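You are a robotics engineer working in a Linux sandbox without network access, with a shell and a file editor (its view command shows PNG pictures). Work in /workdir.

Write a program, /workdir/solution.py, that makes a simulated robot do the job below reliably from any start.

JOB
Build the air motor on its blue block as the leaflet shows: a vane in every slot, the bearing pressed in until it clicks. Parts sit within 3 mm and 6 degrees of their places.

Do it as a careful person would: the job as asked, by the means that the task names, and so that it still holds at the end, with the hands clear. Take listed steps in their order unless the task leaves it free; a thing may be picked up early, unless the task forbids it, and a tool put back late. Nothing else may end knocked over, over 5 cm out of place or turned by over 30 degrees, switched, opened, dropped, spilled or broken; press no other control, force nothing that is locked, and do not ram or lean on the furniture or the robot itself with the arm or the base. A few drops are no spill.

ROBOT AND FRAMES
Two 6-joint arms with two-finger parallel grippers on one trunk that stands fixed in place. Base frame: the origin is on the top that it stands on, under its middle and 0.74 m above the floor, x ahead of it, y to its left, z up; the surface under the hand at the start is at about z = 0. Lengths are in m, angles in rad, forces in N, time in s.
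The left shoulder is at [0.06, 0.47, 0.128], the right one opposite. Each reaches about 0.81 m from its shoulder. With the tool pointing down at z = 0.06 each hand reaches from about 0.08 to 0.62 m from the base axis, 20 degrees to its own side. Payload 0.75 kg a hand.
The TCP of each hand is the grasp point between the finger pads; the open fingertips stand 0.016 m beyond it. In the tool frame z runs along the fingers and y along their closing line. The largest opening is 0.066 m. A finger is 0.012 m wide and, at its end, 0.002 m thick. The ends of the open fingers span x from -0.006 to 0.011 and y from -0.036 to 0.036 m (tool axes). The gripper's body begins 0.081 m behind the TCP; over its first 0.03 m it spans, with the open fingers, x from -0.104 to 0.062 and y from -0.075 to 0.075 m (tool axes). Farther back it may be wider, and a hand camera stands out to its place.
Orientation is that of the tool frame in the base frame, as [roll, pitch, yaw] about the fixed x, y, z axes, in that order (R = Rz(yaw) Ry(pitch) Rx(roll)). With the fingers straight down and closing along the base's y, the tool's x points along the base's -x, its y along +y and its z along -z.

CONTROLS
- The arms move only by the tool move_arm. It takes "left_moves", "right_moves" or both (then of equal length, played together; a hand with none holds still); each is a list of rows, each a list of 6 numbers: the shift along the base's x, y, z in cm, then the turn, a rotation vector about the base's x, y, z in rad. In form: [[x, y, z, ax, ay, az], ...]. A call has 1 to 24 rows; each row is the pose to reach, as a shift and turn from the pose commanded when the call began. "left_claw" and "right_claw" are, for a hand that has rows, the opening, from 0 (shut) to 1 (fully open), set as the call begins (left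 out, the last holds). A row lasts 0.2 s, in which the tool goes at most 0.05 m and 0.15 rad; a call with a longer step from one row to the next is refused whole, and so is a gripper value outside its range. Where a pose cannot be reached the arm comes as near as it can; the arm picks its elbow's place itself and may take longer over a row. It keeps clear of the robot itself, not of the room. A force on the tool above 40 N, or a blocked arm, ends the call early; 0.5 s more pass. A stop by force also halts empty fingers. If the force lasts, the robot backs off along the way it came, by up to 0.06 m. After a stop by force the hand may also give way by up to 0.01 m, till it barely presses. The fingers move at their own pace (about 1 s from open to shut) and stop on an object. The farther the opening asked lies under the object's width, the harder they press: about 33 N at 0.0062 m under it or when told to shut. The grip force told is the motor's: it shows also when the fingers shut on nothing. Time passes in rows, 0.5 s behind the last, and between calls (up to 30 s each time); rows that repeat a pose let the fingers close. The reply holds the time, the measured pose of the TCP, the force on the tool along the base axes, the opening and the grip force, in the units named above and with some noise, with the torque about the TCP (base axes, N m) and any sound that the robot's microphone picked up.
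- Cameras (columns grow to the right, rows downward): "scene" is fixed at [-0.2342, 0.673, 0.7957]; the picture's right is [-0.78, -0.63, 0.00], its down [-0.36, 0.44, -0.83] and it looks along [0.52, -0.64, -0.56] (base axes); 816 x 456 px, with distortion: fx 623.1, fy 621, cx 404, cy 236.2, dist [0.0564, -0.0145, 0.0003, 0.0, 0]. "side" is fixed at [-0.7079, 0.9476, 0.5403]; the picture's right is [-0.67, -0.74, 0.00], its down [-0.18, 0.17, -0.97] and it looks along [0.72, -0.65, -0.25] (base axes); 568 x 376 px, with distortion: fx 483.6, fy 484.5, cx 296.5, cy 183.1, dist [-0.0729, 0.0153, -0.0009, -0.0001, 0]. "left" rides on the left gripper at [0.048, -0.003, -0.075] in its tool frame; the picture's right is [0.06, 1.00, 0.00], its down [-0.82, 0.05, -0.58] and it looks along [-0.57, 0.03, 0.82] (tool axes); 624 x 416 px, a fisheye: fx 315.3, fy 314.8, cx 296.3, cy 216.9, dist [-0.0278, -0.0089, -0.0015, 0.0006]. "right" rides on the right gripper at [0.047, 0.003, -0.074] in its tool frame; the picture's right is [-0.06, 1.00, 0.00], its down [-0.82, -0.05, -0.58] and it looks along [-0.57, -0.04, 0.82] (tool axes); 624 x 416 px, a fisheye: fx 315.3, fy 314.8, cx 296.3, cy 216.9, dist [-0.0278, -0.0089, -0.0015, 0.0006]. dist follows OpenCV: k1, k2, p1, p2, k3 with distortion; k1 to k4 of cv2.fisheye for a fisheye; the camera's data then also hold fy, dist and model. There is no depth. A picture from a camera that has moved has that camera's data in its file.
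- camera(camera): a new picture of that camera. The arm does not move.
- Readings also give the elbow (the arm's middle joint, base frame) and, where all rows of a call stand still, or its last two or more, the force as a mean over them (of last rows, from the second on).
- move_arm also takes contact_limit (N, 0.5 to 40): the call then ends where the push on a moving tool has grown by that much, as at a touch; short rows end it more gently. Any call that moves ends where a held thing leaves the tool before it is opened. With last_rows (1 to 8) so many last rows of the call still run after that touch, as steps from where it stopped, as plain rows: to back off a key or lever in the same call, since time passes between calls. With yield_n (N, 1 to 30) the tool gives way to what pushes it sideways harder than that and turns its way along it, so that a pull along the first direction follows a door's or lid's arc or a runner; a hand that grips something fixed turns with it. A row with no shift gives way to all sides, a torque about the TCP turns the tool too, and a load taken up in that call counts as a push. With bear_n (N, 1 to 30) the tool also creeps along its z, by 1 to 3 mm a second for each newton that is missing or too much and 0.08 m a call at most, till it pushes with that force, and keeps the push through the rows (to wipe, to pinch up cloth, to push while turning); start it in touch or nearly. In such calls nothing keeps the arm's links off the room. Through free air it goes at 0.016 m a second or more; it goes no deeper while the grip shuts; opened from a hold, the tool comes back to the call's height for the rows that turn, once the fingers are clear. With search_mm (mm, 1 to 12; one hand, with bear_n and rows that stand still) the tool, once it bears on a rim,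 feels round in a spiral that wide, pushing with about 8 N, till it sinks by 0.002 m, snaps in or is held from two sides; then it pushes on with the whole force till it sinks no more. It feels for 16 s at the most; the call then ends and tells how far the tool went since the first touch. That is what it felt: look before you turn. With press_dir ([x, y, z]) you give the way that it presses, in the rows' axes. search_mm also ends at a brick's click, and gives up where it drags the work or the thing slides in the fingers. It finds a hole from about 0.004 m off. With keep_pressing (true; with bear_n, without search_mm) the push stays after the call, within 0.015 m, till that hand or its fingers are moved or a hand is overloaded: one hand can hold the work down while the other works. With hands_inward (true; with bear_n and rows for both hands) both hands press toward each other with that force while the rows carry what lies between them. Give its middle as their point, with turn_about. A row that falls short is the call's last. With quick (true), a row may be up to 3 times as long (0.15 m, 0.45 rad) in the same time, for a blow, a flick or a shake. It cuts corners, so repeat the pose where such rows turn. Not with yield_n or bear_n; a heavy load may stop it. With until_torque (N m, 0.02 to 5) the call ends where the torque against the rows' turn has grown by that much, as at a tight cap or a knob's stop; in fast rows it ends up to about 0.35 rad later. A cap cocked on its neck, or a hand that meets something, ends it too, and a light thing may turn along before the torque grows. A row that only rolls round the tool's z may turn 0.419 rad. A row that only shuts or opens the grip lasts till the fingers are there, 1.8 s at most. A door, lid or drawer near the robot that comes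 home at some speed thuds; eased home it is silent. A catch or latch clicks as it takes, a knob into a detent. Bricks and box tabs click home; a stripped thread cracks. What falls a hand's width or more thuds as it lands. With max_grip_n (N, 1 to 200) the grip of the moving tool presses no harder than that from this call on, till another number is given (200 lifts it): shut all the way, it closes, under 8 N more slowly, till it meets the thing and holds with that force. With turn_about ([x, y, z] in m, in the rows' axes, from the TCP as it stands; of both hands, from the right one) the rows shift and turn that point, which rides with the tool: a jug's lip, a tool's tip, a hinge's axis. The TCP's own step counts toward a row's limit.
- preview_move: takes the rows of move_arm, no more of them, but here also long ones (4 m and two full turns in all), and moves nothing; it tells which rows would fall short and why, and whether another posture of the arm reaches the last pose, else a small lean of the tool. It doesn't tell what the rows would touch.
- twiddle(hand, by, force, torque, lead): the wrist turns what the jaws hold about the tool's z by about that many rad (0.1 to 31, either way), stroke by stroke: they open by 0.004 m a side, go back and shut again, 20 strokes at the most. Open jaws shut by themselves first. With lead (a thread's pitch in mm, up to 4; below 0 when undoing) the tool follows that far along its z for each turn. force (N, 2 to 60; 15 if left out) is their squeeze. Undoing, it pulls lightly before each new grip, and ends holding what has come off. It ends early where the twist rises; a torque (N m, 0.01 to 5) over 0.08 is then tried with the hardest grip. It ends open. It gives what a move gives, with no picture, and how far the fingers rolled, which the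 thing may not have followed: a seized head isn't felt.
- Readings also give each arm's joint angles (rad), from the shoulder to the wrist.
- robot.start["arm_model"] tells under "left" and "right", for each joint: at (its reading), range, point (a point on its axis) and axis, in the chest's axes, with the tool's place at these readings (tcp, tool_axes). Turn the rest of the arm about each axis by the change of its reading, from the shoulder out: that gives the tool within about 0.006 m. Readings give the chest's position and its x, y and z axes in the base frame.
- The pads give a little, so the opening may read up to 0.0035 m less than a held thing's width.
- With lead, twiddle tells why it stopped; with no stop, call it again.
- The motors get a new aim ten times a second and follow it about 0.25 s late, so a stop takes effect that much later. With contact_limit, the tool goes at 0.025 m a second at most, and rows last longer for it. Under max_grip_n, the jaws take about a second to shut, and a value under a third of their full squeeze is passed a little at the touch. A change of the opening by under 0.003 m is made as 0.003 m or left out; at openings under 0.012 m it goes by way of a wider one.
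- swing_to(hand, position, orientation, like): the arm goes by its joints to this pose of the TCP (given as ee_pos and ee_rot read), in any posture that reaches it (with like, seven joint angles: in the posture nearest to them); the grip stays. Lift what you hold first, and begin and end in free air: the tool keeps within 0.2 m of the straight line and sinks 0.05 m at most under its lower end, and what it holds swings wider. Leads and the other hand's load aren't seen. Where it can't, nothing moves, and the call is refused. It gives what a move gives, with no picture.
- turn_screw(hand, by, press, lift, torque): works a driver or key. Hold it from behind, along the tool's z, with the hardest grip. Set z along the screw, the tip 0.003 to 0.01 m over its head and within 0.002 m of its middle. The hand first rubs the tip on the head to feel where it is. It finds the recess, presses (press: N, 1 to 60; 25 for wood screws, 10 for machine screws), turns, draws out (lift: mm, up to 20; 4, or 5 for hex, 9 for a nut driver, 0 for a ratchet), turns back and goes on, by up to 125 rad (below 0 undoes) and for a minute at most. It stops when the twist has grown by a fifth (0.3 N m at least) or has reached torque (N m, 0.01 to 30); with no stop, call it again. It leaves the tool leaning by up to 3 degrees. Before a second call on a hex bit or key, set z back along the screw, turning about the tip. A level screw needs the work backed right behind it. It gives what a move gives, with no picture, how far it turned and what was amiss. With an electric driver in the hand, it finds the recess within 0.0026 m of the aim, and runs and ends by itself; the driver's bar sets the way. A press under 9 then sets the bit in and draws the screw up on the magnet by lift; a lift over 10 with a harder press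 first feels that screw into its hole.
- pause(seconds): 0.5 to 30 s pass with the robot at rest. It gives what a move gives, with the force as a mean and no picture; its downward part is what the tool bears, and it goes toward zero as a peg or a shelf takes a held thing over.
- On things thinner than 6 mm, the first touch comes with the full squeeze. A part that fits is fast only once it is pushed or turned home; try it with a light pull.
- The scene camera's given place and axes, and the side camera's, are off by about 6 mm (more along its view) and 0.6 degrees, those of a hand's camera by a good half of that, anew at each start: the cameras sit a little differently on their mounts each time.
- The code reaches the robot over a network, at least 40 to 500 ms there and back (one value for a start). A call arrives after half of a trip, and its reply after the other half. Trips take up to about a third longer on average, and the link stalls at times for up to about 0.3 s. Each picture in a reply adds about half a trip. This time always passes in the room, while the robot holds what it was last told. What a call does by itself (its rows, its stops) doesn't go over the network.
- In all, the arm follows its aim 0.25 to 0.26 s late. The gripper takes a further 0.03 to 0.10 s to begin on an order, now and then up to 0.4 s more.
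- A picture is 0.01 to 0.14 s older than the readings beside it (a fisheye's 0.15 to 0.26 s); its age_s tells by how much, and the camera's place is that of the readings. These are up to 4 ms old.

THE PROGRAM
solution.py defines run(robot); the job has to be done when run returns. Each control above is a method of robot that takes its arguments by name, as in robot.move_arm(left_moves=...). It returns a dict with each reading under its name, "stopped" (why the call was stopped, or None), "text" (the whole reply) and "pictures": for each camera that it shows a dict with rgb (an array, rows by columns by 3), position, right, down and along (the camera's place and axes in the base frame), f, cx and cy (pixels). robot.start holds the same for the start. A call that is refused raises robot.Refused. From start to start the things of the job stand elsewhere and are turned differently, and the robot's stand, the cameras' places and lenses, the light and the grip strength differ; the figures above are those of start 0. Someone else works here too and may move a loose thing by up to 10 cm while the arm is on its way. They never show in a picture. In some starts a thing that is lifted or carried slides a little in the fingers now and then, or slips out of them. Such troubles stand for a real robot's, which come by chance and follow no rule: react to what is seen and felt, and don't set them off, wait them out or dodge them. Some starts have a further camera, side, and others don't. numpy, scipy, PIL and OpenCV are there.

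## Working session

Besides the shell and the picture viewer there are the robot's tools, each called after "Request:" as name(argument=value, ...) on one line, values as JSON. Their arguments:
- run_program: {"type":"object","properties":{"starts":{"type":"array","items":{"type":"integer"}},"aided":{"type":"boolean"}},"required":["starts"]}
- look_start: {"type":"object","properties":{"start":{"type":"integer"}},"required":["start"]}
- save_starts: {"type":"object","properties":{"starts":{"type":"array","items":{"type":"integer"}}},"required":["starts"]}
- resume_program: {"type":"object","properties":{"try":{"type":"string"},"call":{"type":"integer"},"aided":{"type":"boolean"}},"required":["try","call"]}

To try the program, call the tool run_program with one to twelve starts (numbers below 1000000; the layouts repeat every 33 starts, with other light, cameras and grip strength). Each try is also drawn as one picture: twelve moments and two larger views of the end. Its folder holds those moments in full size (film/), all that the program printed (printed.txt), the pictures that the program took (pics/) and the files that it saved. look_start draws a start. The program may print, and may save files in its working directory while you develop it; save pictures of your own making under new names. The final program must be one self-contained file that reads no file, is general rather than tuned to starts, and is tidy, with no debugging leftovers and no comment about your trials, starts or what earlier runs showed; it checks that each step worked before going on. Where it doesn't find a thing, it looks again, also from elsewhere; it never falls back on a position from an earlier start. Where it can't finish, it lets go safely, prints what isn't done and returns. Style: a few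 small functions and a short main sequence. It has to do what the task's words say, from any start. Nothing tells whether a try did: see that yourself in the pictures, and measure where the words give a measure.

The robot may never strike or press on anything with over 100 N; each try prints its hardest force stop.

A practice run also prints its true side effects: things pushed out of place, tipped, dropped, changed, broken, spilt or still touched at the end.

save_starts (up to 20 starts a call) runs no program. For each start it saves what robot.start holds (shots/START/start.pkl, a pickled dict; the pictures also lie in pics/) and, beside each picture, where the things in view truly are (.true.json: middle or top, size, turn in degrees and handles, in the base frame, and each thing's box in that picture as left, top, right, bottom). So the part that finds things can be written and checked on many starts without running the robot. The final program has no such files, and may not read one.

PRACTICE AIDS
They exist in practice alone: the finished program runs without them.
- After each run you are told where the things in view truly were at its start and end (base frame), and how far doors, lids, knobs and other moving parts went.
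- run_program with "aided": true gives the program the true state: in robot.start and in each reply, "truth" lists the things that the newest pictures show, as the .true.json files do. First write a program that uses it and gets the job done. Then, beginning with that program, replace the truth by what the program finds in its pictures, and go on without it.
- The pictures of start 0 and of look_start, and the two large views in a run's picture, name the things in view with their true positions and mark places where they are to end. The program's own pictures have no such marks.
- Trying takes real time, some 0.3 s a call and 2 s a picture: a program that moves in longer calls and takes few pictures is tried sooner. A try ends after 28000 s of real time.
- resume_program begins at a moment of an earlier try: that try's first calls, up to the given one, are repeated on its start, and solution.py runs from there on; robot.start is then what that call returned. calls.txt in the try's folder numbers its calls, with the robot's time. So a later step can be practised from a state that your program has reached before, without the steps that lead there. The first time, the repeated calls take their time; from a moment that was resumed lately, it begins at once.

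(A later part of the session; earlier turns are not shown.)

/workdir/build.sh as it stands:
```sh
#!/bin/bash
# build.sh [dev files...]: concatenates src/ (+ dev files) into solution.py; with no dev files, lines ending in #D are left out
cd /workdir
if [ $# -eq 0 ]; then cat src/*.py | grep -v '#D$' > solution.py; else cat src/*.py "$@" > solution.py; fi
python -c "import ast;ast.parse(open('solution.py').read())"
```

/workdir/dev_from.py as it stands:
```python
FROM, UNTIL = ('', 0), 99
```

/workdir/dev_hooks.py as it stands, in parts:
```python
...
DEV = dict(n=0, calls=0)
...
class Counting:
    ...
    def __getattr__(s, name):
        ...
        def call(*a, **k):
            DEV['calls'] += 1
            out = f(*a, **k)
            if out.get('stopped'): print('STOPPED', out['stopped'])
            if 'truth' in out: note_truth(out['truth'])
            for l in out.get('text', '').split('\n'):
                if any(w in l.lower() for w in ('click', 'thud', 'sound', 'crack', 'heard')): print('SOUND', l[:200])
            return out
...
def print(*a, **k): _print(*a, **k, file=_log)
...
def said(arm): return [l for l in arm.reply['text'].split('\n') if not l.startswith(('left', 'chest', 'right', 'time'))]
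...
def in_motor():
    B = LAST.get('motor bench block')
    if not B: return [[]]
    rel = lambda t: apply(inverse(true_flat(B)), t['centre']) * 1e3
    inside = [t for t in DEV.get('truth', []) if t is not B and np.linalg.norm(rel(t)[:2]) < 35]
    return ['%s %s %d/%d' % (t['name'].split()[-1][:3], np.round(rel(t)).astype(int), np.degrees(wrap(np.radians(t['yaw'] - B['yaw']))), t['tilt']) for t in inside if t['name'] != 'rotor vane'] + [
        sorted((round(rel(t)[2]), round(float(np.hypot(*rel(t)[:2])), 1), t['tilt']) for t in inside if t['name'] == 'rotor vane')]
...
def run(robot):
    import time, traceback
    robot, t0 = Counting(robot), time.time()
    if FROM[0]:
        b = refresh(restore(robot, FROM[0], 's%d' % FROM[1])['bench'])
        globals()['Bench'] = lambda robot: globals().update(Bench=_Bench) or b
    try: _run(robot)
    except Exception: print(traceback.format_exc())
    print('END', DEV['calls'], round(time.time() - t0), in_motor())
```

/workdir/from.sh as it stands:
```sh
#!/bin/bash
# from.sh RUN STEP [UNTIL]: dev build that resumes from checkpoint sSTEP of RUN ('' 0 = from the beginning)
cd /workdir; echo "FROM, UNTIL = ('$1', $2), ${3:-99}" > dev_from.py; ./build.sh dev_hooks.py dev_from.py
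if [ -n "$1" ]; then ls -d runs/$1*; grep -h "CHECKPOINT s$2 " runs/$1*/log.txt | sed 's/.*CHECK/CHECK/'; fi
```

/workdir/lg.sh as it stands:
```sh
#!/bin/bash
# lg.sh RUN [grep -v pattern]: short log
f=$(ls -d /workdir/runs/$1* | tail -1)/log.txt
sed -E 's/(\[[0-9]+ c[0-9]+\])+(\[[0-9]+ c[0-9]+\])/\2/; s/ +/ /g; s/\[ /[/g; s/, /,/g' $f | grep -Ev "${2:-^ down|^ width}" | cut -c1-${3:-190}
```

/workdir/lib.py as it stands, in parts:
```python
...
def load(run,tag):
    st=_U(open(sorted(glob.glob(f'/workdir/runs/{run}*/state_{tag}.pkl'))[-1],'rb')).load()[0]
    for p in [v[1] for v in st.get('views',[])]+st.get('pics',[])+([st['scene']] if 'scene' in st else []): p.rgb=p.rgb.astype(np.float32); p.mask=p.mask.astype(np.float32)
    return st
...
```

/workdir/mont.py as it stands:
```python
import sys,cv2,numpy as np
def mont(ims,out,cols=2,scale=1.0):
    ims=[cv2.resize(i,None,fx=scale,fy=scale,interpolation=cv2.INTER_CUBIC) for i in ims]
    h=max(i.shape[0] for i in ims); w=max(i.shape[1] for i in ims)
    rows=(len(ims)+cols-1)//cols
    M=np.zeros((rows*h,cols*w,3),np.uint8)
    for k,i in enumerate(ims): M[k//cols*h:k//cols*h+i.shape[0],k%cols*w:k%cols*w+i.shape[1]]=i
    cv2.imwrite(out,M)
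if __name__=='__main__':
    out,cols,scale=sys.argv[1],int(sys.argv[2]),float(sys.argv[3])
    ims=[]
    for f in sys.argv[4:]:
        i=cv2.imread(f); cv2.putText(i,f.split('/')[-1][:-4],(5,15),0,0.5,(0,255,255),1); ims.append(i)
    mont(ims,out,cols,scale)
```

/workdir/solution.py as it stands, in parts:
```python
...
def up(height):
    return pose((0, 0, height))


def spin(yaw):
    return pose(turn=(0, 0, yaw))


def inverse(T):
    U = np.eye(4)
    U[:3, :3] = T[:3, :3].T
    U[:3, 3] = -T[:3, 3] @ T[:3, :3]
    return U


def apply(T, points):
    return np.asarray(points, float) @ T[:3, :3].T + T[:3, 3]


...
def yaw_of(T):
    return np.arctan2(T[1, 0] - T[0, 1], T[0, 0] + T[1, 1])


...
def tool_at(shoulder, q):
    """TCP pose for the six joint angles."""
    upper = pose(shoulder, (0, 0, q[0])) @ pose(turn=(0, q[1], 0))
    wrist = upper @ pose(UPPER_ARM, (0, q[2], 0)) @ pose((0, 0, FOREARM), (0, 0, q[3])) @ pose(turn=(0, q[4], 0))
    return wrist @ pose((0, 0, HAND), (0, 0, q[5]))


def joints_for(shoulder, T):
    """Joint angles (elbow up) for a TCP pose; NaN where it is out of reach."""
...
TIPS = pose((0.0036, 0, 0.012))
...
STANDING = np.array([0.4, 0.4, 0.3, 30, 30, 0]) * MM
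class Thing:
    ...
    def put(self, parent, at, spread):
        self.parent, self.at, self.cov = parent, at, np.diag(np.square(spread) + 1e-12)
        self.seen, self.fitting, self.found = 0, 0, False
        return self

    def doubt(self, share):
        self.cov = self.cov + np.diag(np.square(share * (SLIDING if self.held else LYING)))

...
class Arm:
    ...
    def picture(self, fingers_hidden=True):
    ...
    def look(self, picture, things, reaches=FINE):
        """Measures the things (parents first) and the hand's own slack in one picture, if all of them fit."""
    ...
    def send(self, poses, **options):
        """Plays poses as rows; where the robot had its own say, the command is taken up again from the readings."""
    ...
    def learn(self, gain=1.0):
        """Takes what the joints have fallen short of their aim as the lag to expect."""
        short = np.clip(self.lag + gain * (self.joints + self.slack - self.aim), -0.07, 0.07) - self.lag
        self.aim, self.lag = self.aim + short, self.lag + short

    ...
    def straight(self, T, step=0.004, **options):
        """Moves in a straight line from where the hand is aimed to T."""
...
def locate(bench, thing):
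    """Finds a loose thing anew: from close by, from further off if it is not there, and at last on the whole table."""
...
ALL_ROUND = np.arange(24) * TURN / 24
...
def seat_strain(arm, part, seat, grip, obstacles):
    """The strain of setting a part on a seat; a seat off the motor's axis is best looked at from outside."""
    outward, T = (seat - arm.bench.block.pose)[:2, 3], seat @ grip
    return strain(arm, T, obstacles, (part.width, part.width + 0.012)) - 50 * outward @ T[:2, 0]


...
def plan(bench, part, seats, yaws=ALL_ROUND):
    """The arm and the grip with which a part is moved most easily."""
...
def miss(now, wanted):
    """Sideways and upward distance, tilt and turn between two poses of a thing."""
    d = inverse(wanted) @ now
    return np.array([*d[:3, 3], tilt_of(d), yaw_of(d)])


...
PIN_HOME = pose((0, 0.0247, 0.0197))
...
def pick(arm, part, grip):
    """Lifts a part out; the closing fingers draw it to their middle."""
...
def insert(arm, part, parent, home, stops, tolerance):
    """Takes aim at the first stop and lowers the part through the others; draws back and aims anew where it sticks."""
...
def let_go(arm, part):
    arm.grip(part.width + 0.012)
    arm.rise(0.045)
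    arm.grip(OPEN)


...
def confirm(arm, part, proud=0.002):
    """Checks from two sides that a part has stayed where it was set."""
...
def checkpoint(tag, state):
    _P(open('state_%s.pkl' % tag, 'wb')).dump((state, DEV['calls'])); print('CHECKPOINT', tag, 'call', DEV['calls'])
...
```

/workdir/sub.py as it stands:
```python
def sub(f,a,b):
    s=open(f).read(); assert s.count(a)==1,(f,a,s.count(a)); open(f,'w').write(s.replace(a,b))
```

```bash
cd /workdir; ./lg.sh 036 '^ width|settle|round' 230 | head -120
```

```text
CHECKPOINT s0 call 0
STEP overview
overview leaflet true-off [9. -4.] -1
overview block true-off [6. -3.] 1
overview leaflet true-off [9. -4.] -1
overview block true-off [6. -3.] 1
CHECKPOINT s1 call 7
STEP get_bearings
[1 c11]calibrate [(154,154),(76,76)] [-1 -1 -9 16 -17 -8 0 -3 -2 -4 0 0 0 -2]
[2 c14]calibrate [(163,161),(76,68)] [-1 -1 -7 21 -14 21 -1 -2 -2 -4 0 -1 -1 -2]
[3 c17]calibrate [(161,161),(76,75)] [1 -1 -8 18 -15 30 0 -2 -2 -4 0 0 -2 -1]
[4 c20]calibrate [(163,163),(76,76)] [4 -1 -8 18 -15 30 -1 -2 -2 -4 0 0 -2 -1]
[5 c23]calibrate [(156,156),(76,76)] [3 -1 -7 17 -15 33 -1 -2 -2 -4 0 0 -2 -1]
[6 c26]calibrate [(168,168),(76,76)] [4 -1 -7 17 -16 33 -1 -2 -2 -4 0 -1 -2 -1]
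[7 c33]calibrate [(158,158),(76,72)] [-3 0 2 22 -7 -5 0 0 1 0 0 -1 -5 2]
[8 c36]calibrate [(162,158),(76,67)] [-4 0 1 28 -5 0 0 0 1 0 0 -2 -7 2]
[9 c39]calibrate [(159,159),(76,76)] [-3 1 1 29 -4 -1 0 0 1 0 0 -3 -7 3]
[10 c41]calibrate [(158,158),(76,76)] [-2 1 0 28 -3 0 0 0 1 0 0 -3 -8 3]
[11 c44]calibrate [(168,165),(76,76)] [-2 1 0 29 -3 0 0 0 1 0 0 -3 -8 3]
[12 c47]calibrate [(155,155),(76,76)] [-2 2 -1 29 -3 0 0 0 1 0 0 -4 -8 3]
[13 c54] spot block 0.78 154 154 [4.52 -1.37] true-off [3. -0.] -0
leaflet true-off [6. -1.] -1
CHECKPOINT s2 call 54
STEP find_parts
CHECKPOINT views97 call 97
seek vane holder [(np.float64(0.68),7),(np.float64(0.57),41),(np.float64(0.51),30),(np.float64(0.47),5),(np.float64(0.47),612),(np.float64(0.43),535)]
[14 c104] spot vane holder 0.55 80 76 [-4.04 3.77] true-off [2. 1.] -180
seek pin stand [(np.float64(0.74),3),(np.float64(0.65),6),(np.float64(0.49),946),(np.float64(0.42),956),(np.float64(0.41),952),(np.float64(0.39),29)]
[16 c110] spot pin stand 0.69 90 85 [1.25 -3.34] true-off [3. -1.] -0
seek cylinder [(np.float64(0.73),3),(np.float64(0.57),3),(np.float64(0.55),2),(np.float64(0.51),2),(np.float64(0.3),30),(np.float64(0.29),156)]
[18 c113] spot cylinder 0.67 134 116 [0.68 0.03] true-off [3. 2.] 0
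seek front plate [(np.float64(0.77),4),(np.float64(0.74),4),(np.float64(0.74),5),(np.float64(0.64),3),(np.float64(0.29),5),(np.float64(0.27),367)]
[20 c119] spot front plate 0.79 92 92 [-0.05 3.36] true-off [2. 0.] -1
seek rotor [(np.float64(0.79),3),(np.float64(0.76),3),(np.float64(0.67),3),(np.float64(0.38),4),(np.float64(0.36),5),(np.float64(0.35),3)]
[21 c126] spot rotor 0.62 130 90 [0.73 0.17] true-off [3. -1.] -180
seek bearing [(np.float64(0.86),4),(np.float64(0.86),3),(np.float64(0.84),3),(np.float64(0.82),5),(np.float64(0.8),5),(np.float64(0.78),3)]
[22 c133] spot bearing 0.92 78 78 [-2.07 0.3 ] true-off [2. 0.] -35
CHECKPOINT s3 call 133
STEP set_pin
[24 c139] spot pin stand 0.77 92 91 [0.25 -0.26] true-off [3. -2.] -0
plan pin left 0.17 lean 0.15 [-0.93 -0.18 2.45 -0.03 0.75 0.05] [-1.34 0.46 1.48 0.12 1.15 -1.09]
[28 c150] held 40 40 [-0.03 0.05 0.2 4.91 0.84] true [-4. 1. -0.] tilt 1
[29 c154] peek pin 40 39 [-0. -0.02 -0.01 1.75 -0.15] true [-3. -0. -2.] tilt 2 
 slides pin [0.84,0.81,0.54,0.52,0.79,0.87]
[34 c164] lower pin 6.0 [2. 1.7 2.2 46.1 3. ] 7.4 [(85,68),(27,27)] true [-4. 0. -1.] tilt 1
 seated [2.17 1.71 3.09 56.73 22.18] None
[36 c171] placed pin [0.36 0.08 3.32 19.13 0.04] [(136,129),(49,47)] ['pin [0 25 56] -147/1',[]]
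TROUBLE set_pin the pin does not sit in its place
 truth [('block',[208,1,17],0),('cylinder',[88,166,23],0),('pin',[183,3,56],1),('rotor',[326,108,42],0),('vane',[52,-161,28],0),('vane',[71,-192,28],0),('vane',[89,-222,28],0),('vane',[108,-253,28],0),('vane',[126,-284,28],0),('va
[37 c177] spot block 0.83 162 158 [-0.66 -0.66] true-off [2. -1.] -0
plan pin left 0.13 lean 0.15 [-1.3 0.42 1.56 -0.02 1.02 0.06] [-1.35 0.47 1.48 0.12 1.15 -1.09]
 slides pin [0.78,0.91]
[42 c190] held 39 39 [2.25 -0.43 -0.22 62.93 -0.2 ] true [-1. 0. -1.] tilt 4
[43 c192] peek pin 39 39 [0.04 0.09 -0.03 1.84 3.07] true [-2. 0. -2.] tilt 1 
[46 c198] lower pin 6.0 [0.3 -0.2 0.8 3.9 -1.9] 4.6 [(86,71),(28,28)] true [-3. 0. -0.] tilt 0
 seated [0.67 -0.46 2.01 16.7 22.37] None
[48 c205] placed pin [0.26 -0.33 2.26 13.54 0.06] [(136,126),(47,42)] ['pin [0 25 55] -89/1',[]]
TROUBLE set_pin the pin does not sit in its place
 truth [('block',[208,1,17],0),('cylinder',[88,166,23],0),('pin',[183,3,55],1),('rotor',[326,108,42],0),('vane',[52,-161,28],0),('vane',[71,-192,28],0),('vane',[89,-222,28],0),('vane',[108,-253,28],0),('vane',[126,-284,28],0),('va
[49 c211] spot block 0.82 162 159 [-0.57 -0.4 ] true-off [2. -1.] -0
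plan pin left 0.15 lean 0.15 [-1.3 0.43 1.56 -0.02 1.03 0.06] [-1.35 0.46 1.48 0.12 1.15 -1.1 ]
 slides pin [0.81,0.91]
[53 c222] held 40 40 [0.61 -1.65 0.29 36.52 -0. ] true [-1. 0. -1.] tilt 2
[54 c224] peek pin 40 40 [0.07 0.02 -0.01 2.49 3.06] true [-3. 0. -2.] tilt 1 
 slides pin [0.83,0.82,0.59,0.58,0.74,0.85]
[57 c230] lower pin 6.0 [0.9 -2.7 3.1 54.2 3.5] 6.4 [(86,73),(30,29)] true [-4. 0. -2.] tilt 0
 AGAIN
[58 c233] peek pin 40 40 [-0.9 2.55 -0.63 55.29 8.79] true [-3. 0. -2.] tilt 3 
 slides pin [0.78,0.76,0.52,0.52,0.75,0.76]
[67 c251] lower pin 6.0 [0.2 -0.7 2.1 1. 2.5] 8.4 [(87,71),(29,19)] true [-3. 0. -1.] tilt 0
 seated [0.01 -0.59 3.24 11.83 15.66] None
[69 c258] placed pin [-0.13 -0.13 3.21 6.59 0.05] [(134,127),(49,46)] ['pin [0 25 56] -27/0',[]]
TROUBLE set_pin the pin does not sit in its place
 truth [('block',[208,1,17],0),('cylinder',[88,166,23],0),('pin',[183,3,56],0),('rotor',[326,108,42],0),('vane',[52,-161,28],0),('vane',[71,-192,28],0),('vane',[89,-222,28],0),('vane',[108,-253,28],0),('vane',[126,-284,28],0),('va
[70 c264] spot block 0.82 163 160 [-0.69 -0.51] true-off [2. -1.] -0
plan pin left 0.14 lean 0.15 [-1.29 0.43 1.55 -0.03 1.03 0.07] [-1.35 0.46 1.48 0.12 1.15 -1.09]
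 slides pin [0.63,0.67,0.62,0.49,0.61,0.9]
[74 c275] held 38 38 [-1.58 -1.84 -0.24 75.54 -0.24] true [-2. 0. -0.] tilt 4
[75 c277] peek pin 38 38 [0.04 -0.06 -0.01 1.93 0.95] true [-2. -0. -3.] tilt 2 
 slides pin [0.87,0.76,0.53,0.46,0.67,0.77]
[81 c289] lower pin 6.0 [-0.2 -0.2 2.2 4.5 1.8] 7.4 [(84,72),(27,24)] true [-3. -0. -1.] tilt 0
 seated [-0.92 -0.49 2.83 17.04 -1.76] None
[83 c296] placed pin [-0.32 -0.15 3.09 5.31 -0.03] [(137,131),(49,46)] ['pin [0 25 56] 36/0',[]]
TROUBLE set_pin the pin does not sit in its place
 truth [('block',[208,1,17],0),('cylinder',[88,166,23],0),('pin',[183,3,56],0),('rotor',[326,108,42],0),('vane',[52,-161,28],0),('vane',[71,-192,28],0),('vane',[89,-222,28],0),('vane',[108,-253,28],0),('vane',[126,-284,28],0),('va
Stopped,as the pin does not sit in its place. Not done: set pin,set cylinder,set rotor,set vane,set vane,set vane,set vane,set vane,set vane,tuck vanes in,set plate,set bearing,press bearing
END 303 789 ['pin [0 25 56] 36/0',[]]
```

```bash
cd /workdir; grep -h SOUND runs/*/log.txt runs/*/printed.txt 2>/dev/null | sed 's/.*SOUND/SOUND/' | sort | uniq -c; grep -h "seated\|placed pin" runs/02[5-9]*/log.txt runs/030*/log.txt | sed 's/.*\] \(seated\|placed\)/\1/' | cut -c1-200 | tail; sed -n '160,170p' runs/036_start3/calls.txt; python - <<'E'
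from sub import sub
sub('dev_hooks.py',"            out = f(*a, **k)\n","            import time; t0 = time.time(); out = f(*a, **k); DEV[name] = DEV.get(name, 0) + time.time() - t0\n")
sub('dev_hooks.py',"round(time.time() - t0), in_motor())","round(time.time() - t0), 'cam', round(DEV.get('camera', 0)), 'move', round(DEV.get('move_arm', 0)), 'cpu', round(time.process_time()), in_motor())")
E
cat > dev_x.py <<'E'
def set_pin(bench):
    part = bench.pin; homes = [PIN_HOME @ spin(yaw) for yaw in ALL_ROUND[::2]]; parent = bench.block
    locate(bench, part.base)
    seats = [up(0.006) @ parent.pose @ home for home in homes]
    arm, grip = plan(bench, part, seats)
    pick(arm, part, grip)
    obstacles = bench.obstacles()
    home = homes[np.argmin([seat_strain(arm, part, seat, inverse(part.at), obstacles) for seat in seats])]
    insert(arm, part, parent, home, (15, 10), (0.5, 0.5, 2, 20, 100))
    for f in (3, 6, 9, 12, 15, 18, 21):
        arm.send([arm.command] * 10, bear_n=f, press_dir=[0, 0, -1])
        r = arm.reply
        arm.look(arm.picture(), [bench.block])
        print('bear', f, miss(part.pose, parent.pose @ home) * 1e3, r[arm.side + '_ft_force'], said(arm), in_motor())
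    part.put(parent, home, STANDING); let_go(arm, part); confirm(arm, part, 1)
STEPS = tuple(globals()[s.__name__] for s in STEPS)
E
./from.sh 036 3 3; cat dev_x.py >> solution.py
```

```text
      1 SOUND heard: snap
placed pin [-0.06 -0.02 -0.   10.2  -0.  ] [(147, 144), (44, 43)] [('pin', [302, -174, 56], -123.0, 2)]
 seated [-0.52  0.1   0.36  3.85 -4.01] None
placed pin [-0.19  0.29 -0.65  2.55 -0.  ] [ 0.4   0.23  1.95  9.13 18.39  4.  ] [(146, 142), (45, 44)] [('pin', [303, -174, 54], -124.0, 1)]
placed pin [-0.51  0.13  0.91 17.89  0.03] [0.27 0.16 0.49 2.56 4.81 5.66] [(139, 132), (47, 42)] [('pin', [303, -174, 54], -124.0, 1)]
160 519.0 s camera
161 521.4 s move_arm
162 521.5 s camera
163 523.3 s move_arm
164 523.4 s camera
165 540.8 s move_arm
166 542.1 s move_arm
167 544.5 s move_arm
168 546.1 s move_arm
169 546.3 s camera
170 550.5 s move_arm
runs/036_start3
CHECKPOINT s3 call 133
```

Request:
resume_program(try="036_start3", call=133, aided=true)

```text
start 3: the program ran to its end; ended at 565 s after 52 calls; force stops 0; side effects: none; picture: runs/037_start3/film.png
truly, at the start (base frame, m): motor bench block middle [0.208, 0.001, 0.017], turned 85.0 degrees; motor cylinder middle [0.088, 0.166, 0.023], turned 28.0 degrees; dowel pin middle [0.21, 0.255, 0.039], turned -103.0 degrees; motor rotor middle [0.326, 0.108, 0.042], turned -131.0 degrees; rotor vane middle [0.052, -0.161, 0.028], turned 31.0 degrees; rotor vane middle [0.071, -0.192, 0.028], turned 31.0 degrees; rotor vane middle [0.089, -0.222, 0.028], turned 31.0 degrees; rotor vane middle [0.108, -0.253, 0.028], turned 31.0 degrees; rotor vane middle [0.126, -0.284, 0.028], turned 31.0 degrees; rotor vane middle [0.145, -0.315, 0.028], turned 31.0 degrees; front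 end plate middle [0.248, -0.207, 0.006], turned 157.0 degrees; ball bearing middle [0.282, -0.099, 0.004], turned 35.0 degrees; air motor leaflet middle [0.491, -0.061, 0.133], turned -88.0 degrees; vane holder middle [0.098, -0.238, 0.009], turned -59.0 degrees; rotor holder middle [0.219, 0.293, 0.01], turned -103.0 degrees
truly, at the end (base frame, m): motor bench block middle [0.208, 0.001, 0.017], turned 85.0 degrees; motor cylinder middle [0.088, 0.166, 0.023], turned 28.0 degrees; dowel pin middle [0.186, 0.002, 0.056], turned -66.0 degrees; motor rotor middle [0.326, 0.108, 0.042], turned -131.0 degrees; rotor vane middle [0.052, -0.161, 0.028], turned 31.0 degrees; rotor vane middle [0.071, -0.192, 0.028], turned 31.0 degrees; rotor vane middle [0.089, -0.222, 0.028], turned 31.0 degrees; rotor vane middle [0.108, -0.253, 0.028], turned 31.0 degrees; rotor vane middle [0.126, -0.284, 0.028], turned 31.0 degrees; rotor vane middle [0.145, -0.315, 0.028], turned 31.0 degrees; front end plate middle [0.248, -0.207, 0.006], turned 157.0 degrees; ball bearing middle [0.282, -0.099, 0.004], turned 35.0 degrees; rotor holder middle [0.218, 0.29, 0.01], turned -103.0 degrees
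```

```bash
cd /workdir; ./lg.sh 037 '^ width|round' 330 | tail -22
```

```text
CHECKPOINT s3 call 133
STEP set_pin
[2 c139] spot pin stand 0.77 92 91 [0.07 0.1 ] true-off [3. -1.] -0
plan pin left 0.17 lean 0.15 [-0.93 -0.18 2.45 -0.03 0.75 0.05] [-1.34 0.46 1.48 0.12 1.15 -1.09]
[3 c142] settle pin [1.1 -2.7 10.9 6.4 -9.2] [(71,63),(45,42)]
[4 c144] settle pin [-1.2 -0.5 -1. 1.6 -2.8] [(71,64),(45,40)]
[5 c146] settle pin [0.5 -0.9 0.3 3.8 4.8] [(72,61),(45,40)]
[7 c152] held 40 40 [-0.34 -0.19 0.11 9.61 0.86] true [-3. 1. -0.] tilt 1
[8 c156] peek pin 40 40 [-0.02 0.06 0.05 2.22 -0.4 ] true [-3. 1. -1.] tilt 2 
[9 c158] settle pin [-1. -1.7 8.7 5.1 -1.6] [(96,88),(40,40)]
[10 c160] settle pin [-0.5 0.5 -0.8 3.4 -1.9] [(89,76),(40,35)]
[11 c162] lower pin 10.0 [0.4 0.5 0.4 2.4 -2. ] -0.4 [(87,73),(31,28)] true [-4. -0. -1.] tilt 0
[12 c164]bear 3 [0.74 0.26 7.51 4.76 -1.84] [-0.7,0.0,6.9] [] ['pin [0 25 61] -150/0',[]]
[13 c166]bear 6 [0.87 0.25 7.23 5.14 -1.87] [0.0,-2.4,11.2] [] ['pin [0 25 61] -150/0',[]]
[14 c168]bear 9 [0.93 0.27 6.53 6.88 -2.23] [-0.1,-2.2,14.3] [] ['pin [0 25 60] -150/0',[]]
[15 c170]bear 12 [1.01 0.3 4.47 11.44 -3.66] [-0.5,0.5,14.9] [] ['pin [0 25 58] -151/0',[]]
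[16 c172]bear 15 [1.9 1.11 2.78 14. -4.33] [-0.3,0.0,18.6] [] ['pin [-1 23 56] -151/2',[]]
[17 c174]bear 18 [2.83 1.78 2.06 18.94 -3.37] [-1.4,2.4,21.9] [] ['pin [-1 22 56] -152/5',[]]
[18 c176]bear 21 [3.19 2.15 0.27 23. -2.22] [-1.3,7.1,22.9] [] ['pin [-1 22 56] -151/5',[]]
[20 c182] placed pin [0.11 -0.06 0.86 82.07 0.28] [(120,101),(47,43)] ['pin [-1 22 56] -151/5',[]]
END 185 123 cam 18 move 102 cpu 3 ['pin [-1 22 56] -151/5',[]]
```

```bash
cd /workdir; python - <<'E'
import json
for s in (0,3,7):
    d=json.load(open(f'shots/{s}/pics/000_scene.true.json'))
    print([k for k in d])
    for t in d['things']:
        if t['name'] in ('dowel pin','motor bench block','front end plate','motor rotor','motor cylinder','ball bearing'): print({k:v for k,v in t.items() if k not in('box',)})
E
ls v | head -30; ls runs/00[1-9]* -d
```

```text
['time_s', 'things']
{'name': 'motor bench block', 'centre': [0.304, -0.149, 0.017], 'size': [0.12, 0.11, 0.034], 'yaw': 176.0, 'tilt': 0, 'foot_top_z': [0.0, 0.034]}
{'name': 'motor cylinder', 'centre': [0.36, -0.007, 0.023], 'size': [0.058, 0.058, 0.045], 'yaw': 37.0, 'tilt': 0, 'foot_top_z': [0.0, 0.045]}
{'name': 'dowel pin', 'centre': [0.164, 0.082, 0.039], 'size': [0.004, 0.004, 0.068], 'yaw': -120.0, 'tilt': 0, 'foot_top_z': [0.005, 0.073]}
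{'name': 'motor rotor', 'centre': [0.117, -0.018, 0.042], 'size': [0.04, 0.04, 0.083], 'yaw': -88.0, 'tilt': 0, 'foot_top_z': [0.0, 0.083]}
{'name': 'front end plate', 'centre': [0.127, -0.32, 0.006], 'size': [0.058, 0.058, 0.012], 'yaw': 47.0, 'tilt': 0, 'foot_top_z': [0.0, 0.012]}
{'name': 'ball bearing', 'centre': [0.512, -0.399, 0.004], 'size': [0.028, 0.028, 0.008], 'yaw': 157.0, 'tilt': 0, 'foot_top_z': [0.0, 0.008]}
['time_s', 'things']
{'name': 'motor bench block', 'centre': [0.208, 0.001, 0.017], 'size': [0.12, 0.11, 0.034], 'yaw': 85.0, 'tilt': 0, 'foot_top_z': [0.0, 0.034]}
{'name': 'motor cylinder', 'centre': [0.088, 0.166, 0.023], 'size': [0.058, 0.058, 0.045], 'yaw': 28.0, 'tilt': 0, 'foot_top_z': [0.0, 0.045]}
{'name': 'dowel pin', 'centre': [0.21, 0.255, 0.039], 'size': [0.004, 0.004, 0.068], 'yaw': -103.0, 'tilt': 0, 'foot_top_z': [0.005, 0.073]}
{'name': 'motor rotor', 'centre': [0.326, 0.108, 0.042], 'size': [0.04, 0.04, 0.083], 'yaw': -131.0, 'tilt': 0, 'foot_top_z': [0.0, 0.083]}
{'name': 'front end plate', 'centre': [0.248, -0.207, 0.006], 'size': [0.058, 0.058, 0.012], 'yaw': 157.0, 'tilt': 0, 'foot_top_z': [0.0, 0.012]}
{'name': 'ball bearing', 'centre': [0.282, -0.099, 0.004], 'size': [0.028, 0.028, 0.008], 'yaw': 35.0, 'tilt': 0, 'foot_top_z': [0.0, 0.008]}
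['time_s', 'things']
{'name': 'motor bench block', 'centre': [0.382, -0.178, 0.017], 'size': [0.12, 0.11, 0.034], 'yaw': 57.0, 'tilt': 0, 'foot_top_z': [0.0, 0.034]}
{'name': 'motor cylinder', 'centre': [0.178, 0.049, 0.023], 'size': [0.058, 0.058, 0.045], 'yaw': -100.0, 'tilt': 0, 'foot_top_z': [0.0, 0.045]}
{'name': 'dowel pin', 'centre': [0.267, 0.173, 0.039], 'size': [0.004, 0.004, 0.068], 'yaw': -81.0, 'tilt': 0, 'foot_top_z': [0.005, 0.073]}
{'name': 'motor rotor', 'centre': [0.193, -0.074, 0.042], 'size': [0.04, 0.04, 0.083], 'yaw': 34.0, 'tilt': 0, 'foot_top_z': [0.0, 0.083]}
{'name': 'front end plate', 'centre': [0.401, -0.385, 0.006], 'size': [0.058, 0.058, 0.012], 'yaw': -40.0, 'tilt': 0, 'foot_top_z': [0.0, 0.012]}
{'name': 'ball bearing', 'centre': [0.318, -0.466, 0.004], 'size': [0.028, 0.028, 0.008], 'yaw': -165.0, 'tilt': 0, 'foot_top_z': [0.0, 0.008]}
a.png
b.png
m0.png
m1.png
m2.png
p1.txt
p2.txt
runs/003_start0
runs/004_start0
runs/005_start0
runs/006_start0
runs/006_start26
runs/006_start5
runs/007_start0
runs/008_start5
runs/009_start0
```

```bash
cd /workdir; ls runs/003_start0/pics/*.png runs/004_start0/pics/*.png | tr '\n' ' '; python mont.py v/a.png 4 0.6 $(ls runs/003_start0/pics/*.png | grep -v "000_" | head -12)
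```

```text
runs/003_start0/pics/000_left.png runs/003_start0/pics/000_right.png runs/003_start0/pics/000_scene.png runs/003_start0/pics/000_side.png runs/003_start0/pics/002_right.png runs/004_start0/pics/000_left.png runs/004_start0/pics/000_right.png runs/004_start0/pics/000_scene.png runs/004_start0/pics/000_side.png runs/004_start0/pics/002_right.png runs/004_start0/pics/004_right.png runs/004_start0/pics/007_right.png runs/004_start0/pics/009_right.png runs/004_start0/pics/014_right.png runs/004_start0/pics/019_right.png runs/004_start0/pics/024_right.png runs/004_start0/pics/029_right.png runs/004_start0/pics/034_right.png runs/004_start0/pics/039_right.png runs/004_start0/pics/044_right.png 
```

View /workdir/v/a.png

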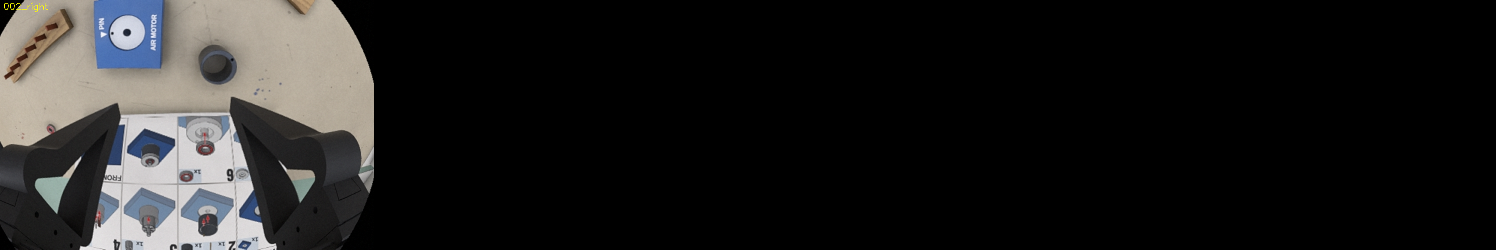

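```bash
cd /workdir; python mont.py v/a.png 6 0.35 $(ls runs/004_start0/pics/*.png runs/005_start0/pics/*.png | grep -v "000_" | head -24)
```

```text
(no output)
```

View /workdir/v/a.png

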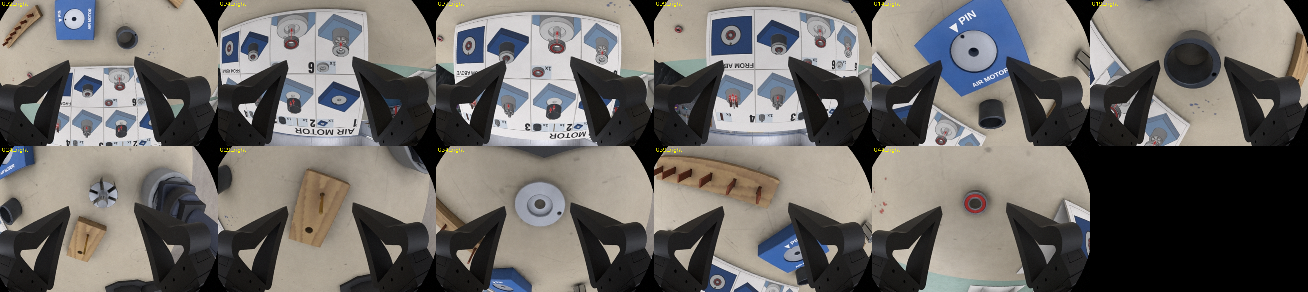

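```bash
cd /workdir; python - <<'E'
import cv2
from mont import mont
a=cv2.imread('runs/004_start0/pics/004_right.png'); b=cv2.imread('runs/004_start0/pics/007_right.png'); c=cv2.imread('runs/004_start0/pics/009_right.png')
r=lambda i:i[::-1,::-1]
mont([r(b[30:210,140:460]),r(c[30:210,150:470]),r(a[170:350,150:470]),r(a[20:200,60:380])],'v/a.png',2,2.6)
E
```

```text
(no output)
```

View /workdir/v/a.png

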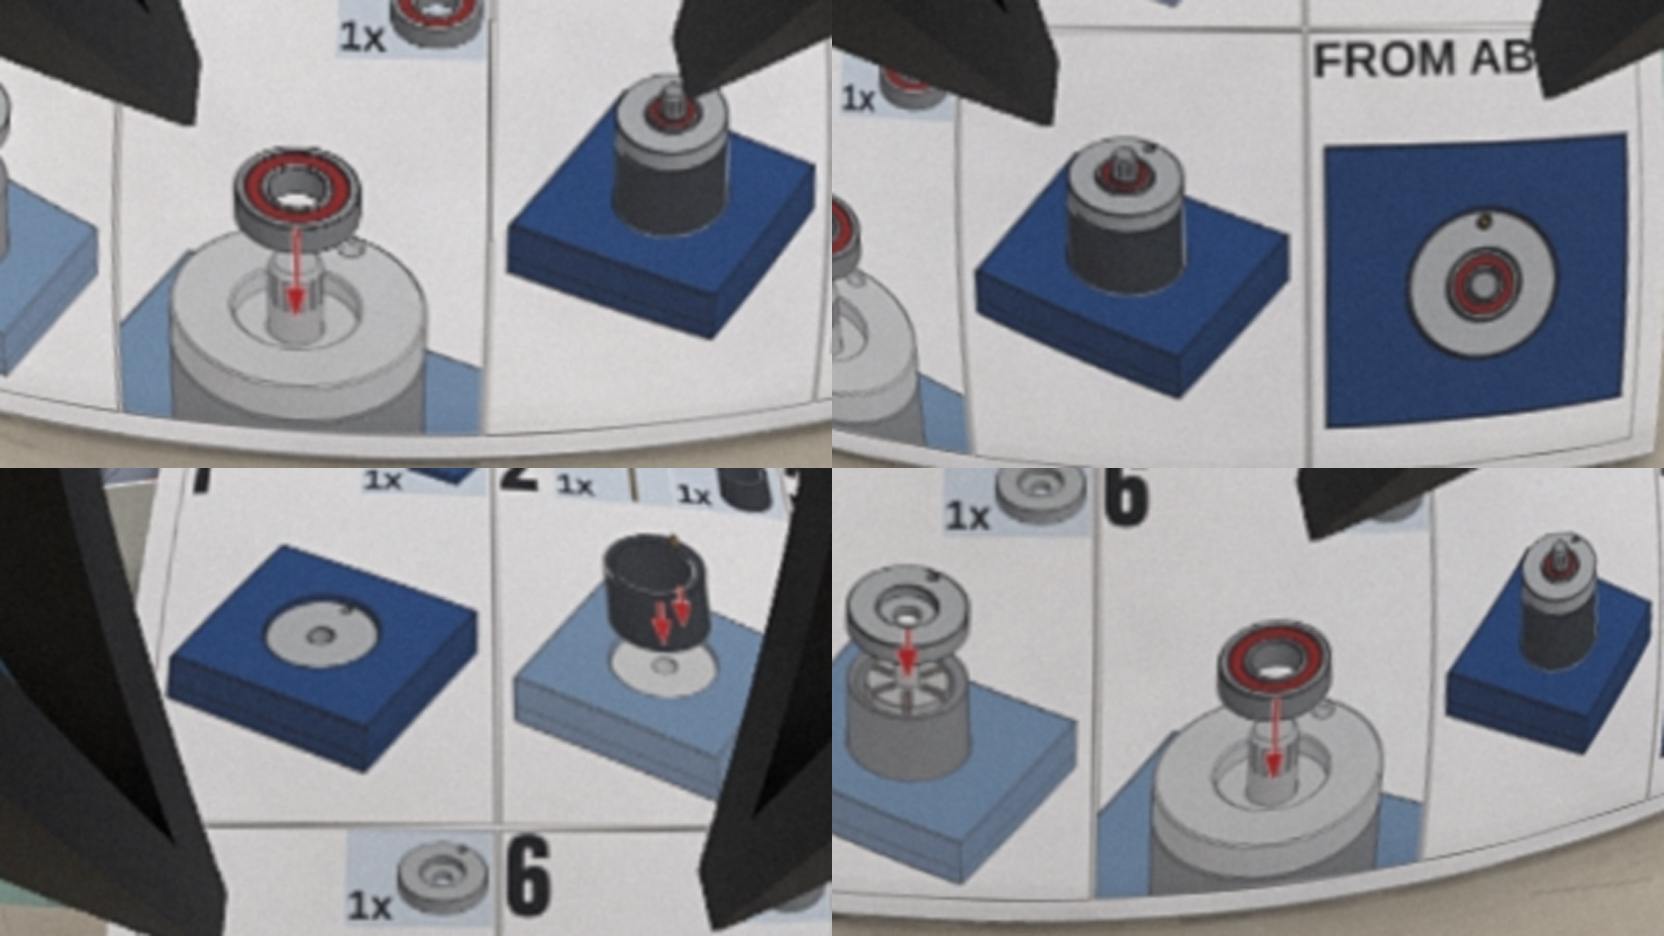

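```bash
cd /workdir; python - <<'E'
s=open('dev_x.py').read()
a=s.index("    for f in (3, 6"); b=s.index("    part.put(parent, home")
s=s[:a]+'''    checkpoint('pin', dict(bench=bench, home=home))
    def step(dz):
        arm.learn(0.8)
        h = miss(part.pose, parent.pose @ home)[2]
        arm.straight(up(h + dz) @ parent.pose @ home @ inverse(part.at), 0.002)
        r = arm.reply; s0 = arm.slack
        bench.block.doubt(0.1); arm.look(arm.picture(), [bench.block])
        q = arm.joints; J = np.array([(tool_at(arm.shoulder, q + d) - tool_at(arm.shoulder, q))[:3, 3] / 1e-5 for d in 1e-5 * np.eye(6)])
        print('step', miss(arm.pose @ TIPS, parent.pose @ home @ inverse(part.at) @ TIPS)[3:4] * 1e3, apply(inverse(parent.pose @ home @ spin(-yaw_of(home))) @ part.pose, [0, 0, .027]) * 1e3 - [0, 0, 27], r[arm.side + '_ft_force'], 'dq', np.round((joints_for(arm.shoulder, arm.command) - q) * 1e3), 'tau', J @ r[arm.side + '_ft_force'], 'slack', np.round(arm.slack * 1e3), said(arm), in_motor()[0])
        return r[arm.side + '_ft_force'][2], h
    for k in range(16):
        f, h = step(-0.0015)
        if f > 30 or h < -0.004: break
    for k in range(9): step(0.003)
    return
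'''+s[b:]
open('dev_x.py','w').write(s)
E
./from.sh 036 3 3; cat dev_x.py >> solution.py
```

```text
runs/036_start3
CHECKPOINT s3 call 133
```

Request:
resume_program(try="036_start3", call=133, aided=true)

```text
start 3: the program ran to its end; ended at 553 s after 82 calls; force stops 1, the hardest at 40 N; side effects: motor pin is still touched; picture: runs/038_start3/film.png
truly, at the start (base frame, m): motor bench block middle [0.208, 0.001, 0.017], turned 85.0 degrees; motor cylinder middle [0.088, 0.166, 0.023], turned 28.0 degrees; dowel pin middle [0.21, 0.255, 0.039], turned -103.0 degrees; motor rotor middle [0.326, 0.108, 0.042], turned -131.0 degrees; rotor vane middle [0.052, -0.161, 0.028], turned 31.0 degrees; rotor vane middle [0.071, -0.192, 0.028], turned 31.0 degrees; rotor vane middle [0.089, -0.222, 0.028], turned 31.0 degrees; rotor vane middle [0.108, -0.253, 0.028], turned 31.0 degrees; rotor vane middle [0.126, -0.284, 0.028], turned 31.0 degrees; rotor vane middle [0.145, -0.315, 0.028], turned 31.0 degrees; front end plate middle [0.248, -0.207, 0.006], turned 157.0 degrees; ball bearing middle [0.282, -0.099, 0.004], turned 35.0 degrees; air motor leaflet middle [0.491, -0.061, 0.133], turned -88.0 degrees; vane holder middle [0.098, -0.238, 0.009], turned -59.0 degrees; rotor holder middle [0.219, 0.293, 0.01], turned -103.0 degrees
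truly, at the end (base frame, m): motor bench block middle [0.206, 0.003, 0.017], turned 84.0 degrees; motor cylinder middle [0.088, 0.166, 0.023], turned 28.0 degrees; dowel pin middle [0.18, 0.005, 0.057], turned -64.0 degrees; motor rotor middle [0.326, 0.108, 0.042], turned -131.0 degrees; rotor vane middle [0.052, -0.161, 0.028], turned 31.0 degrees; rotor vane middle [0.071, -0.192, 0.028], turned 31.0 degrees; rotor vane middle [0.089, -0.222, 0.028], turned 31.0 degrees; rotor vane middle [0.108, -0.253, 0.028], turned 31.0 degrees; rotor vane middle [0.126, -0.284, 0.028], turned 31.0 degrees; rotor vane middle [0.145, -0.315, 0.028], turned 31.0 degrees; front end plate middle [0.248, -0.207, 0.006], turned 157.0 degrees; ball bearing middle [0.282, -0.099, 0.004], turned 35.0 degrees; vane holder middle [0.098, -0.238, 0.009], turned -59.0 degrees; rotor holder middle [0.219, 0.291, 0.01], turned -103.0 degrees; air motor leaflet middle [0.491, -0.061, 0.133], turned -88.0 degrees
```

```bash
cd /workdir; ./lg.sh 038 '^ width|round|settle' 330 | tail -32 | sed 's/\. / /g; s/\.\]/]/g'
```

```text
[22 c184]step [0.85] [-0.11 -0.25 5.73] [1.2,-0.1,13.0] dq [-6 52 -16 -4 4 -7] tau [0.54 -6.22 -3.87 0.48 -0.18 0 ] slack [1 1 -0 -3 -2 0] [] pin [0 25 59] -150/1
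[23 c186]step [1.39] [-0.4 -0.3 4.71] [1.9,-2.7,14.3] dq [-7 51 -12 -3 1 -7] tau [0.53 -7.03 -5.07 0.55 -0.72 0 ] slack [1 1 -0 -3 -2 0] [] pin [0 25 58] -150/1
[24 c188]step [3.06] [-0.53 -0.34 3.16] [2.2,-2.6,14.8] dq [-8 49 -8 -0 -2 -8] tau [0.68 -7.27 -5.2 0.61 -0.72 0 ] slack [1 2 -0 -3 -2 0] [] pin [0 25 57] -150/1
[25 c190]step [4.67] [-0.63 -0.36 2.35] [1.6,-5.6,18.4] dq [-6 48 -5 -1 -3 -8] tau [0.02 -9.19 -7.11 0.51 -1.32 0 ] slack [1 1 -0 -4 -2 1] [] pin [0 25 56] -150/1
[26 c192]step [6.14] [-0.47 -0.32 0.31] [4.5,-9.7,16.6] dq [-5 49 -9 -11 4 -5] tau [0.84 -8.67 -8.05 0.86 -2.22 0 ] slack [1 1 -1 -3 -2 2] [] pin [0 25 54] -150/1
[27 c194]step [5.7] [-0.42 -0.3 -0.35] [3.5,-3.1,16.1] dq [-4 51 -10 -14 6 -1] tau [1.22 -7.95 -5.82 0.87 -0.88 0 ] slack [1 2 -1 -3 -1 1] [] pin [0 25 53] -149/1
[28 c196]step [5.36] [-0.48 -0.29 -0.48] [4.3,-9.6,17.4] dq [-3 54 -11 -18 7 6] tau [0.76 -9.05 -8.24 0.84 -2.2 0 ] slack [1 2 -1 -4 -2 0] [] pin [0 25 53] -150/1
[29 c198]step [9.34] [0.17 0.17 -0.51] [0.4,9.1,-9.6] dq [-5 15 -28 -9 16 4] tau [1.34 5.22 5.5 0.17 1.85 0 ] slack [2 1 -0 -4 -1 1] [] pin [1 26 53] -149/2
[30 c200]step [9.69] [0.2 0.24 -0.46] [4.1,-2.5,-6.1] dq [-13 9 -25 3 14 -9] tau [1.57 2.66 0.7 0.53 -0.59 0 ] slack [1 1 -0 -4 -1 1] [] pin [1 26 53] -149/2
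[31 c202]step [2.45] [0.24 0.38 -0.45] [8.3,-21.6,-1.6] dq [-12 7 -9 -1 20 -8] tau [1.08 -0.92 -6.72 0.77 -4.52 0 ] slack [1 1 -0 -4 -1 1] [] pin [1 26 53] -149/3
[32 c204]step [7.78] [0.81 1.48 0.29] [2.1,4.4,-9.8] dq [-10 5 -33 0 14 -5] tau [1.51 4.92 4 0.3 0.86 0 ] slack [1 2 -3 -4 -3 0] [] pin [0 26 53] -148/4
[33 c206]step [10.11] [0.55 0.73 -0.08] [0.2,9.7,-13.8] dq [-8 -0 -33 1 12 1] tau [1.31 7.23 6.88 0.05 1.99 0 ] slack [3 3 -3 -5 -4 -3] [] pin [0 26 53] -148/4
[34 c208]step [6.82] [0.29 0.77 -0.14] [5.4,-14.8,-1.1] dq [-7 -5 -13 2 2 -1] tau [0.62 -0.62 -4.59 0.48 -3.09 0 ] slack [3 3 -3 -5 -4 -3] [] pin [0 26 53] -149/4
[35 c210]step [5.61] [0.32 0.79 -0.12] [5.0,-15.7,-2.0] dq [-7 -9 -15 4 4 -2] tau [0.33 -0.25 -4.58 0.36 -3.25 0 ] slack [3 3 -3 -5 -4 -3] [] pin [0 26 53] -149/4
[36 c212]step [1.13] [0.36 0.79 -0.13] [3.0,-12.2,-6.1] dq [-6 -10 -21 4 11 -4] tau [-0.15 1.98 -2.2 0.03 -2.45 0 ] slack [3 4 -3 -5 -4 -3] [] pin [0 26 53] -149/4
[37 c214]step [8.76] [0.61 0.78 2.04] [0.9,0.8,-13.2] dq [-4 -12 -38 5 11 -5] tau [0.51 6.29 3.95 -0.09 0.22 0 ] slack [4 4 -5 -5 -5 -5] [] pin [0 26 55] -148/3
STOPPED stopped in row 4 (left hand): the force on the tool passed its limit at 40 N (the readings are from after the stop); the commanded pose is now the measured one
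Traceback (most recent call last):
 File "solution.py",line 1441,in run
 try: _run(robot)
 ~~~~^^^^^^^
 File "solution.py",line 1309,in run
 set_down(part.parent,part)
 ~~~~~~~~^^^^^^^^^^^^^^^^^^^
 File "solution.py",line 1142,in set_down
 arm.travel(up(0.02) @ spot @ inverse(part.at))
 ~~~~~~~~~~^^^^^^^^^^^^^^^^^^^^^^^^^^^^^^^^^^^^
 File "solution.py",line 663,in travel
 raise Trouble('the arm met something on its way')
<run_path>.Trouble: the arm met something on its way

END 215 128 cam 33 move 92 cpu 4 ['pin [-1 26 57] -148/3',[]]
```

```bash
cd /workdir; ./lg.sh 038 '^ width|round|settle' 330 | grep -B8 -m1 "c184" | sed 's/\. / /g; s/\.\]/]/g'
```

```text
[14 c168]step [3.5] [-0.65 -0.66 8.02] [3.3,-13.1,4.4] dq [0 6 -14 3 2 1] tau [-0.15 -2.98 -5.42 0.27 -2.73 0 ] slack [1 1 0 -3 -2 -1] [] pin [0 25 61] -150/1
[15 c170]step [6] [-0.57 -0.63 8.03] [2.2,-6.2,0.8] dq [0 8 -14 -5 4 -0] tau [0.22 -0.81 -2.24 0.21 -1.3 0 ] slack [1 1 -0 -2 -2 -0] [] pin [0 25 61] -150/1
[16 c172]step [5.45] [-0.33 -0.73 7.98] [2.2,-4.3,6.4] dq [-2 41 -15 -3 17 -8] tau [0.46 -3.36 -3.3 0.38 -0.99 0 ] slack [1 1 0 -2 -2 1] [] pin [0 25 61] -150/0
[17 c174]step [5.07] [-0.15 -0.7 7.83] [2.6,-5.6,9.3] dq [-3 44 -16 -3 19 -3] tau [0.48 -4.83 -4.56 0.47 -1.29 0 ] slack [1 1 0 -2 -2 0] [] pin [0 25 61] -149/0
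[18 c176]step [5.32] [-0.1 -0.66 7.85] [3.3,-6.7,10.9] dq [-5 48 -18 -2 22 9] tau [0.66 -5.67 -5.4 0.59 -1.54 0 ] slack [1 1 0 -2 -2 0] [] pin [0 25 61] -149/1
[19 c178]step [1.76] [0.34 -0.42 7.42] [-0.1,7.3,8.9] dq [-5 50 -19 -4 20 2] tau [0.88 -3.77 -0.38 0.4 1.36 0 ] slack [1 1 -0 -3 -2 -0] [] pin [1 25 61] -150/1
[20 c180]step [1.81] [0.36 -0.39 7.38] [-0.1,7.1,7.8] dq [-5 52 -18 -5 18 -7] tau [0.86 -3.26 -0.12 0.37 1.33 0 ] slack [0 1 -0 -3 -2 0] [] pin [1 25 61] -150/1
[21 c182]step [0.48] [0.37 -0.41 7.24] [0.1,4.5,10.7] dq [-6 54 -17 -5 15 -7] tau [0.62 -4.81 -1.75 0.39 0.79 0 ] slack [1 1 -0 -3 -2 0] [] pin [1 25 61] -150/1
[22 c184]step [0.85] [-0.11 -0.25 5.73] [1.2,-0.1,13.0] dq [-6 52 -16 -4 4 -7] tau [0.54 -6.22 -3.87 0.48 -0.18 0 ] slack [1 1 -0 -3 -2 0] [] pin [0 25 59] -150/1
```

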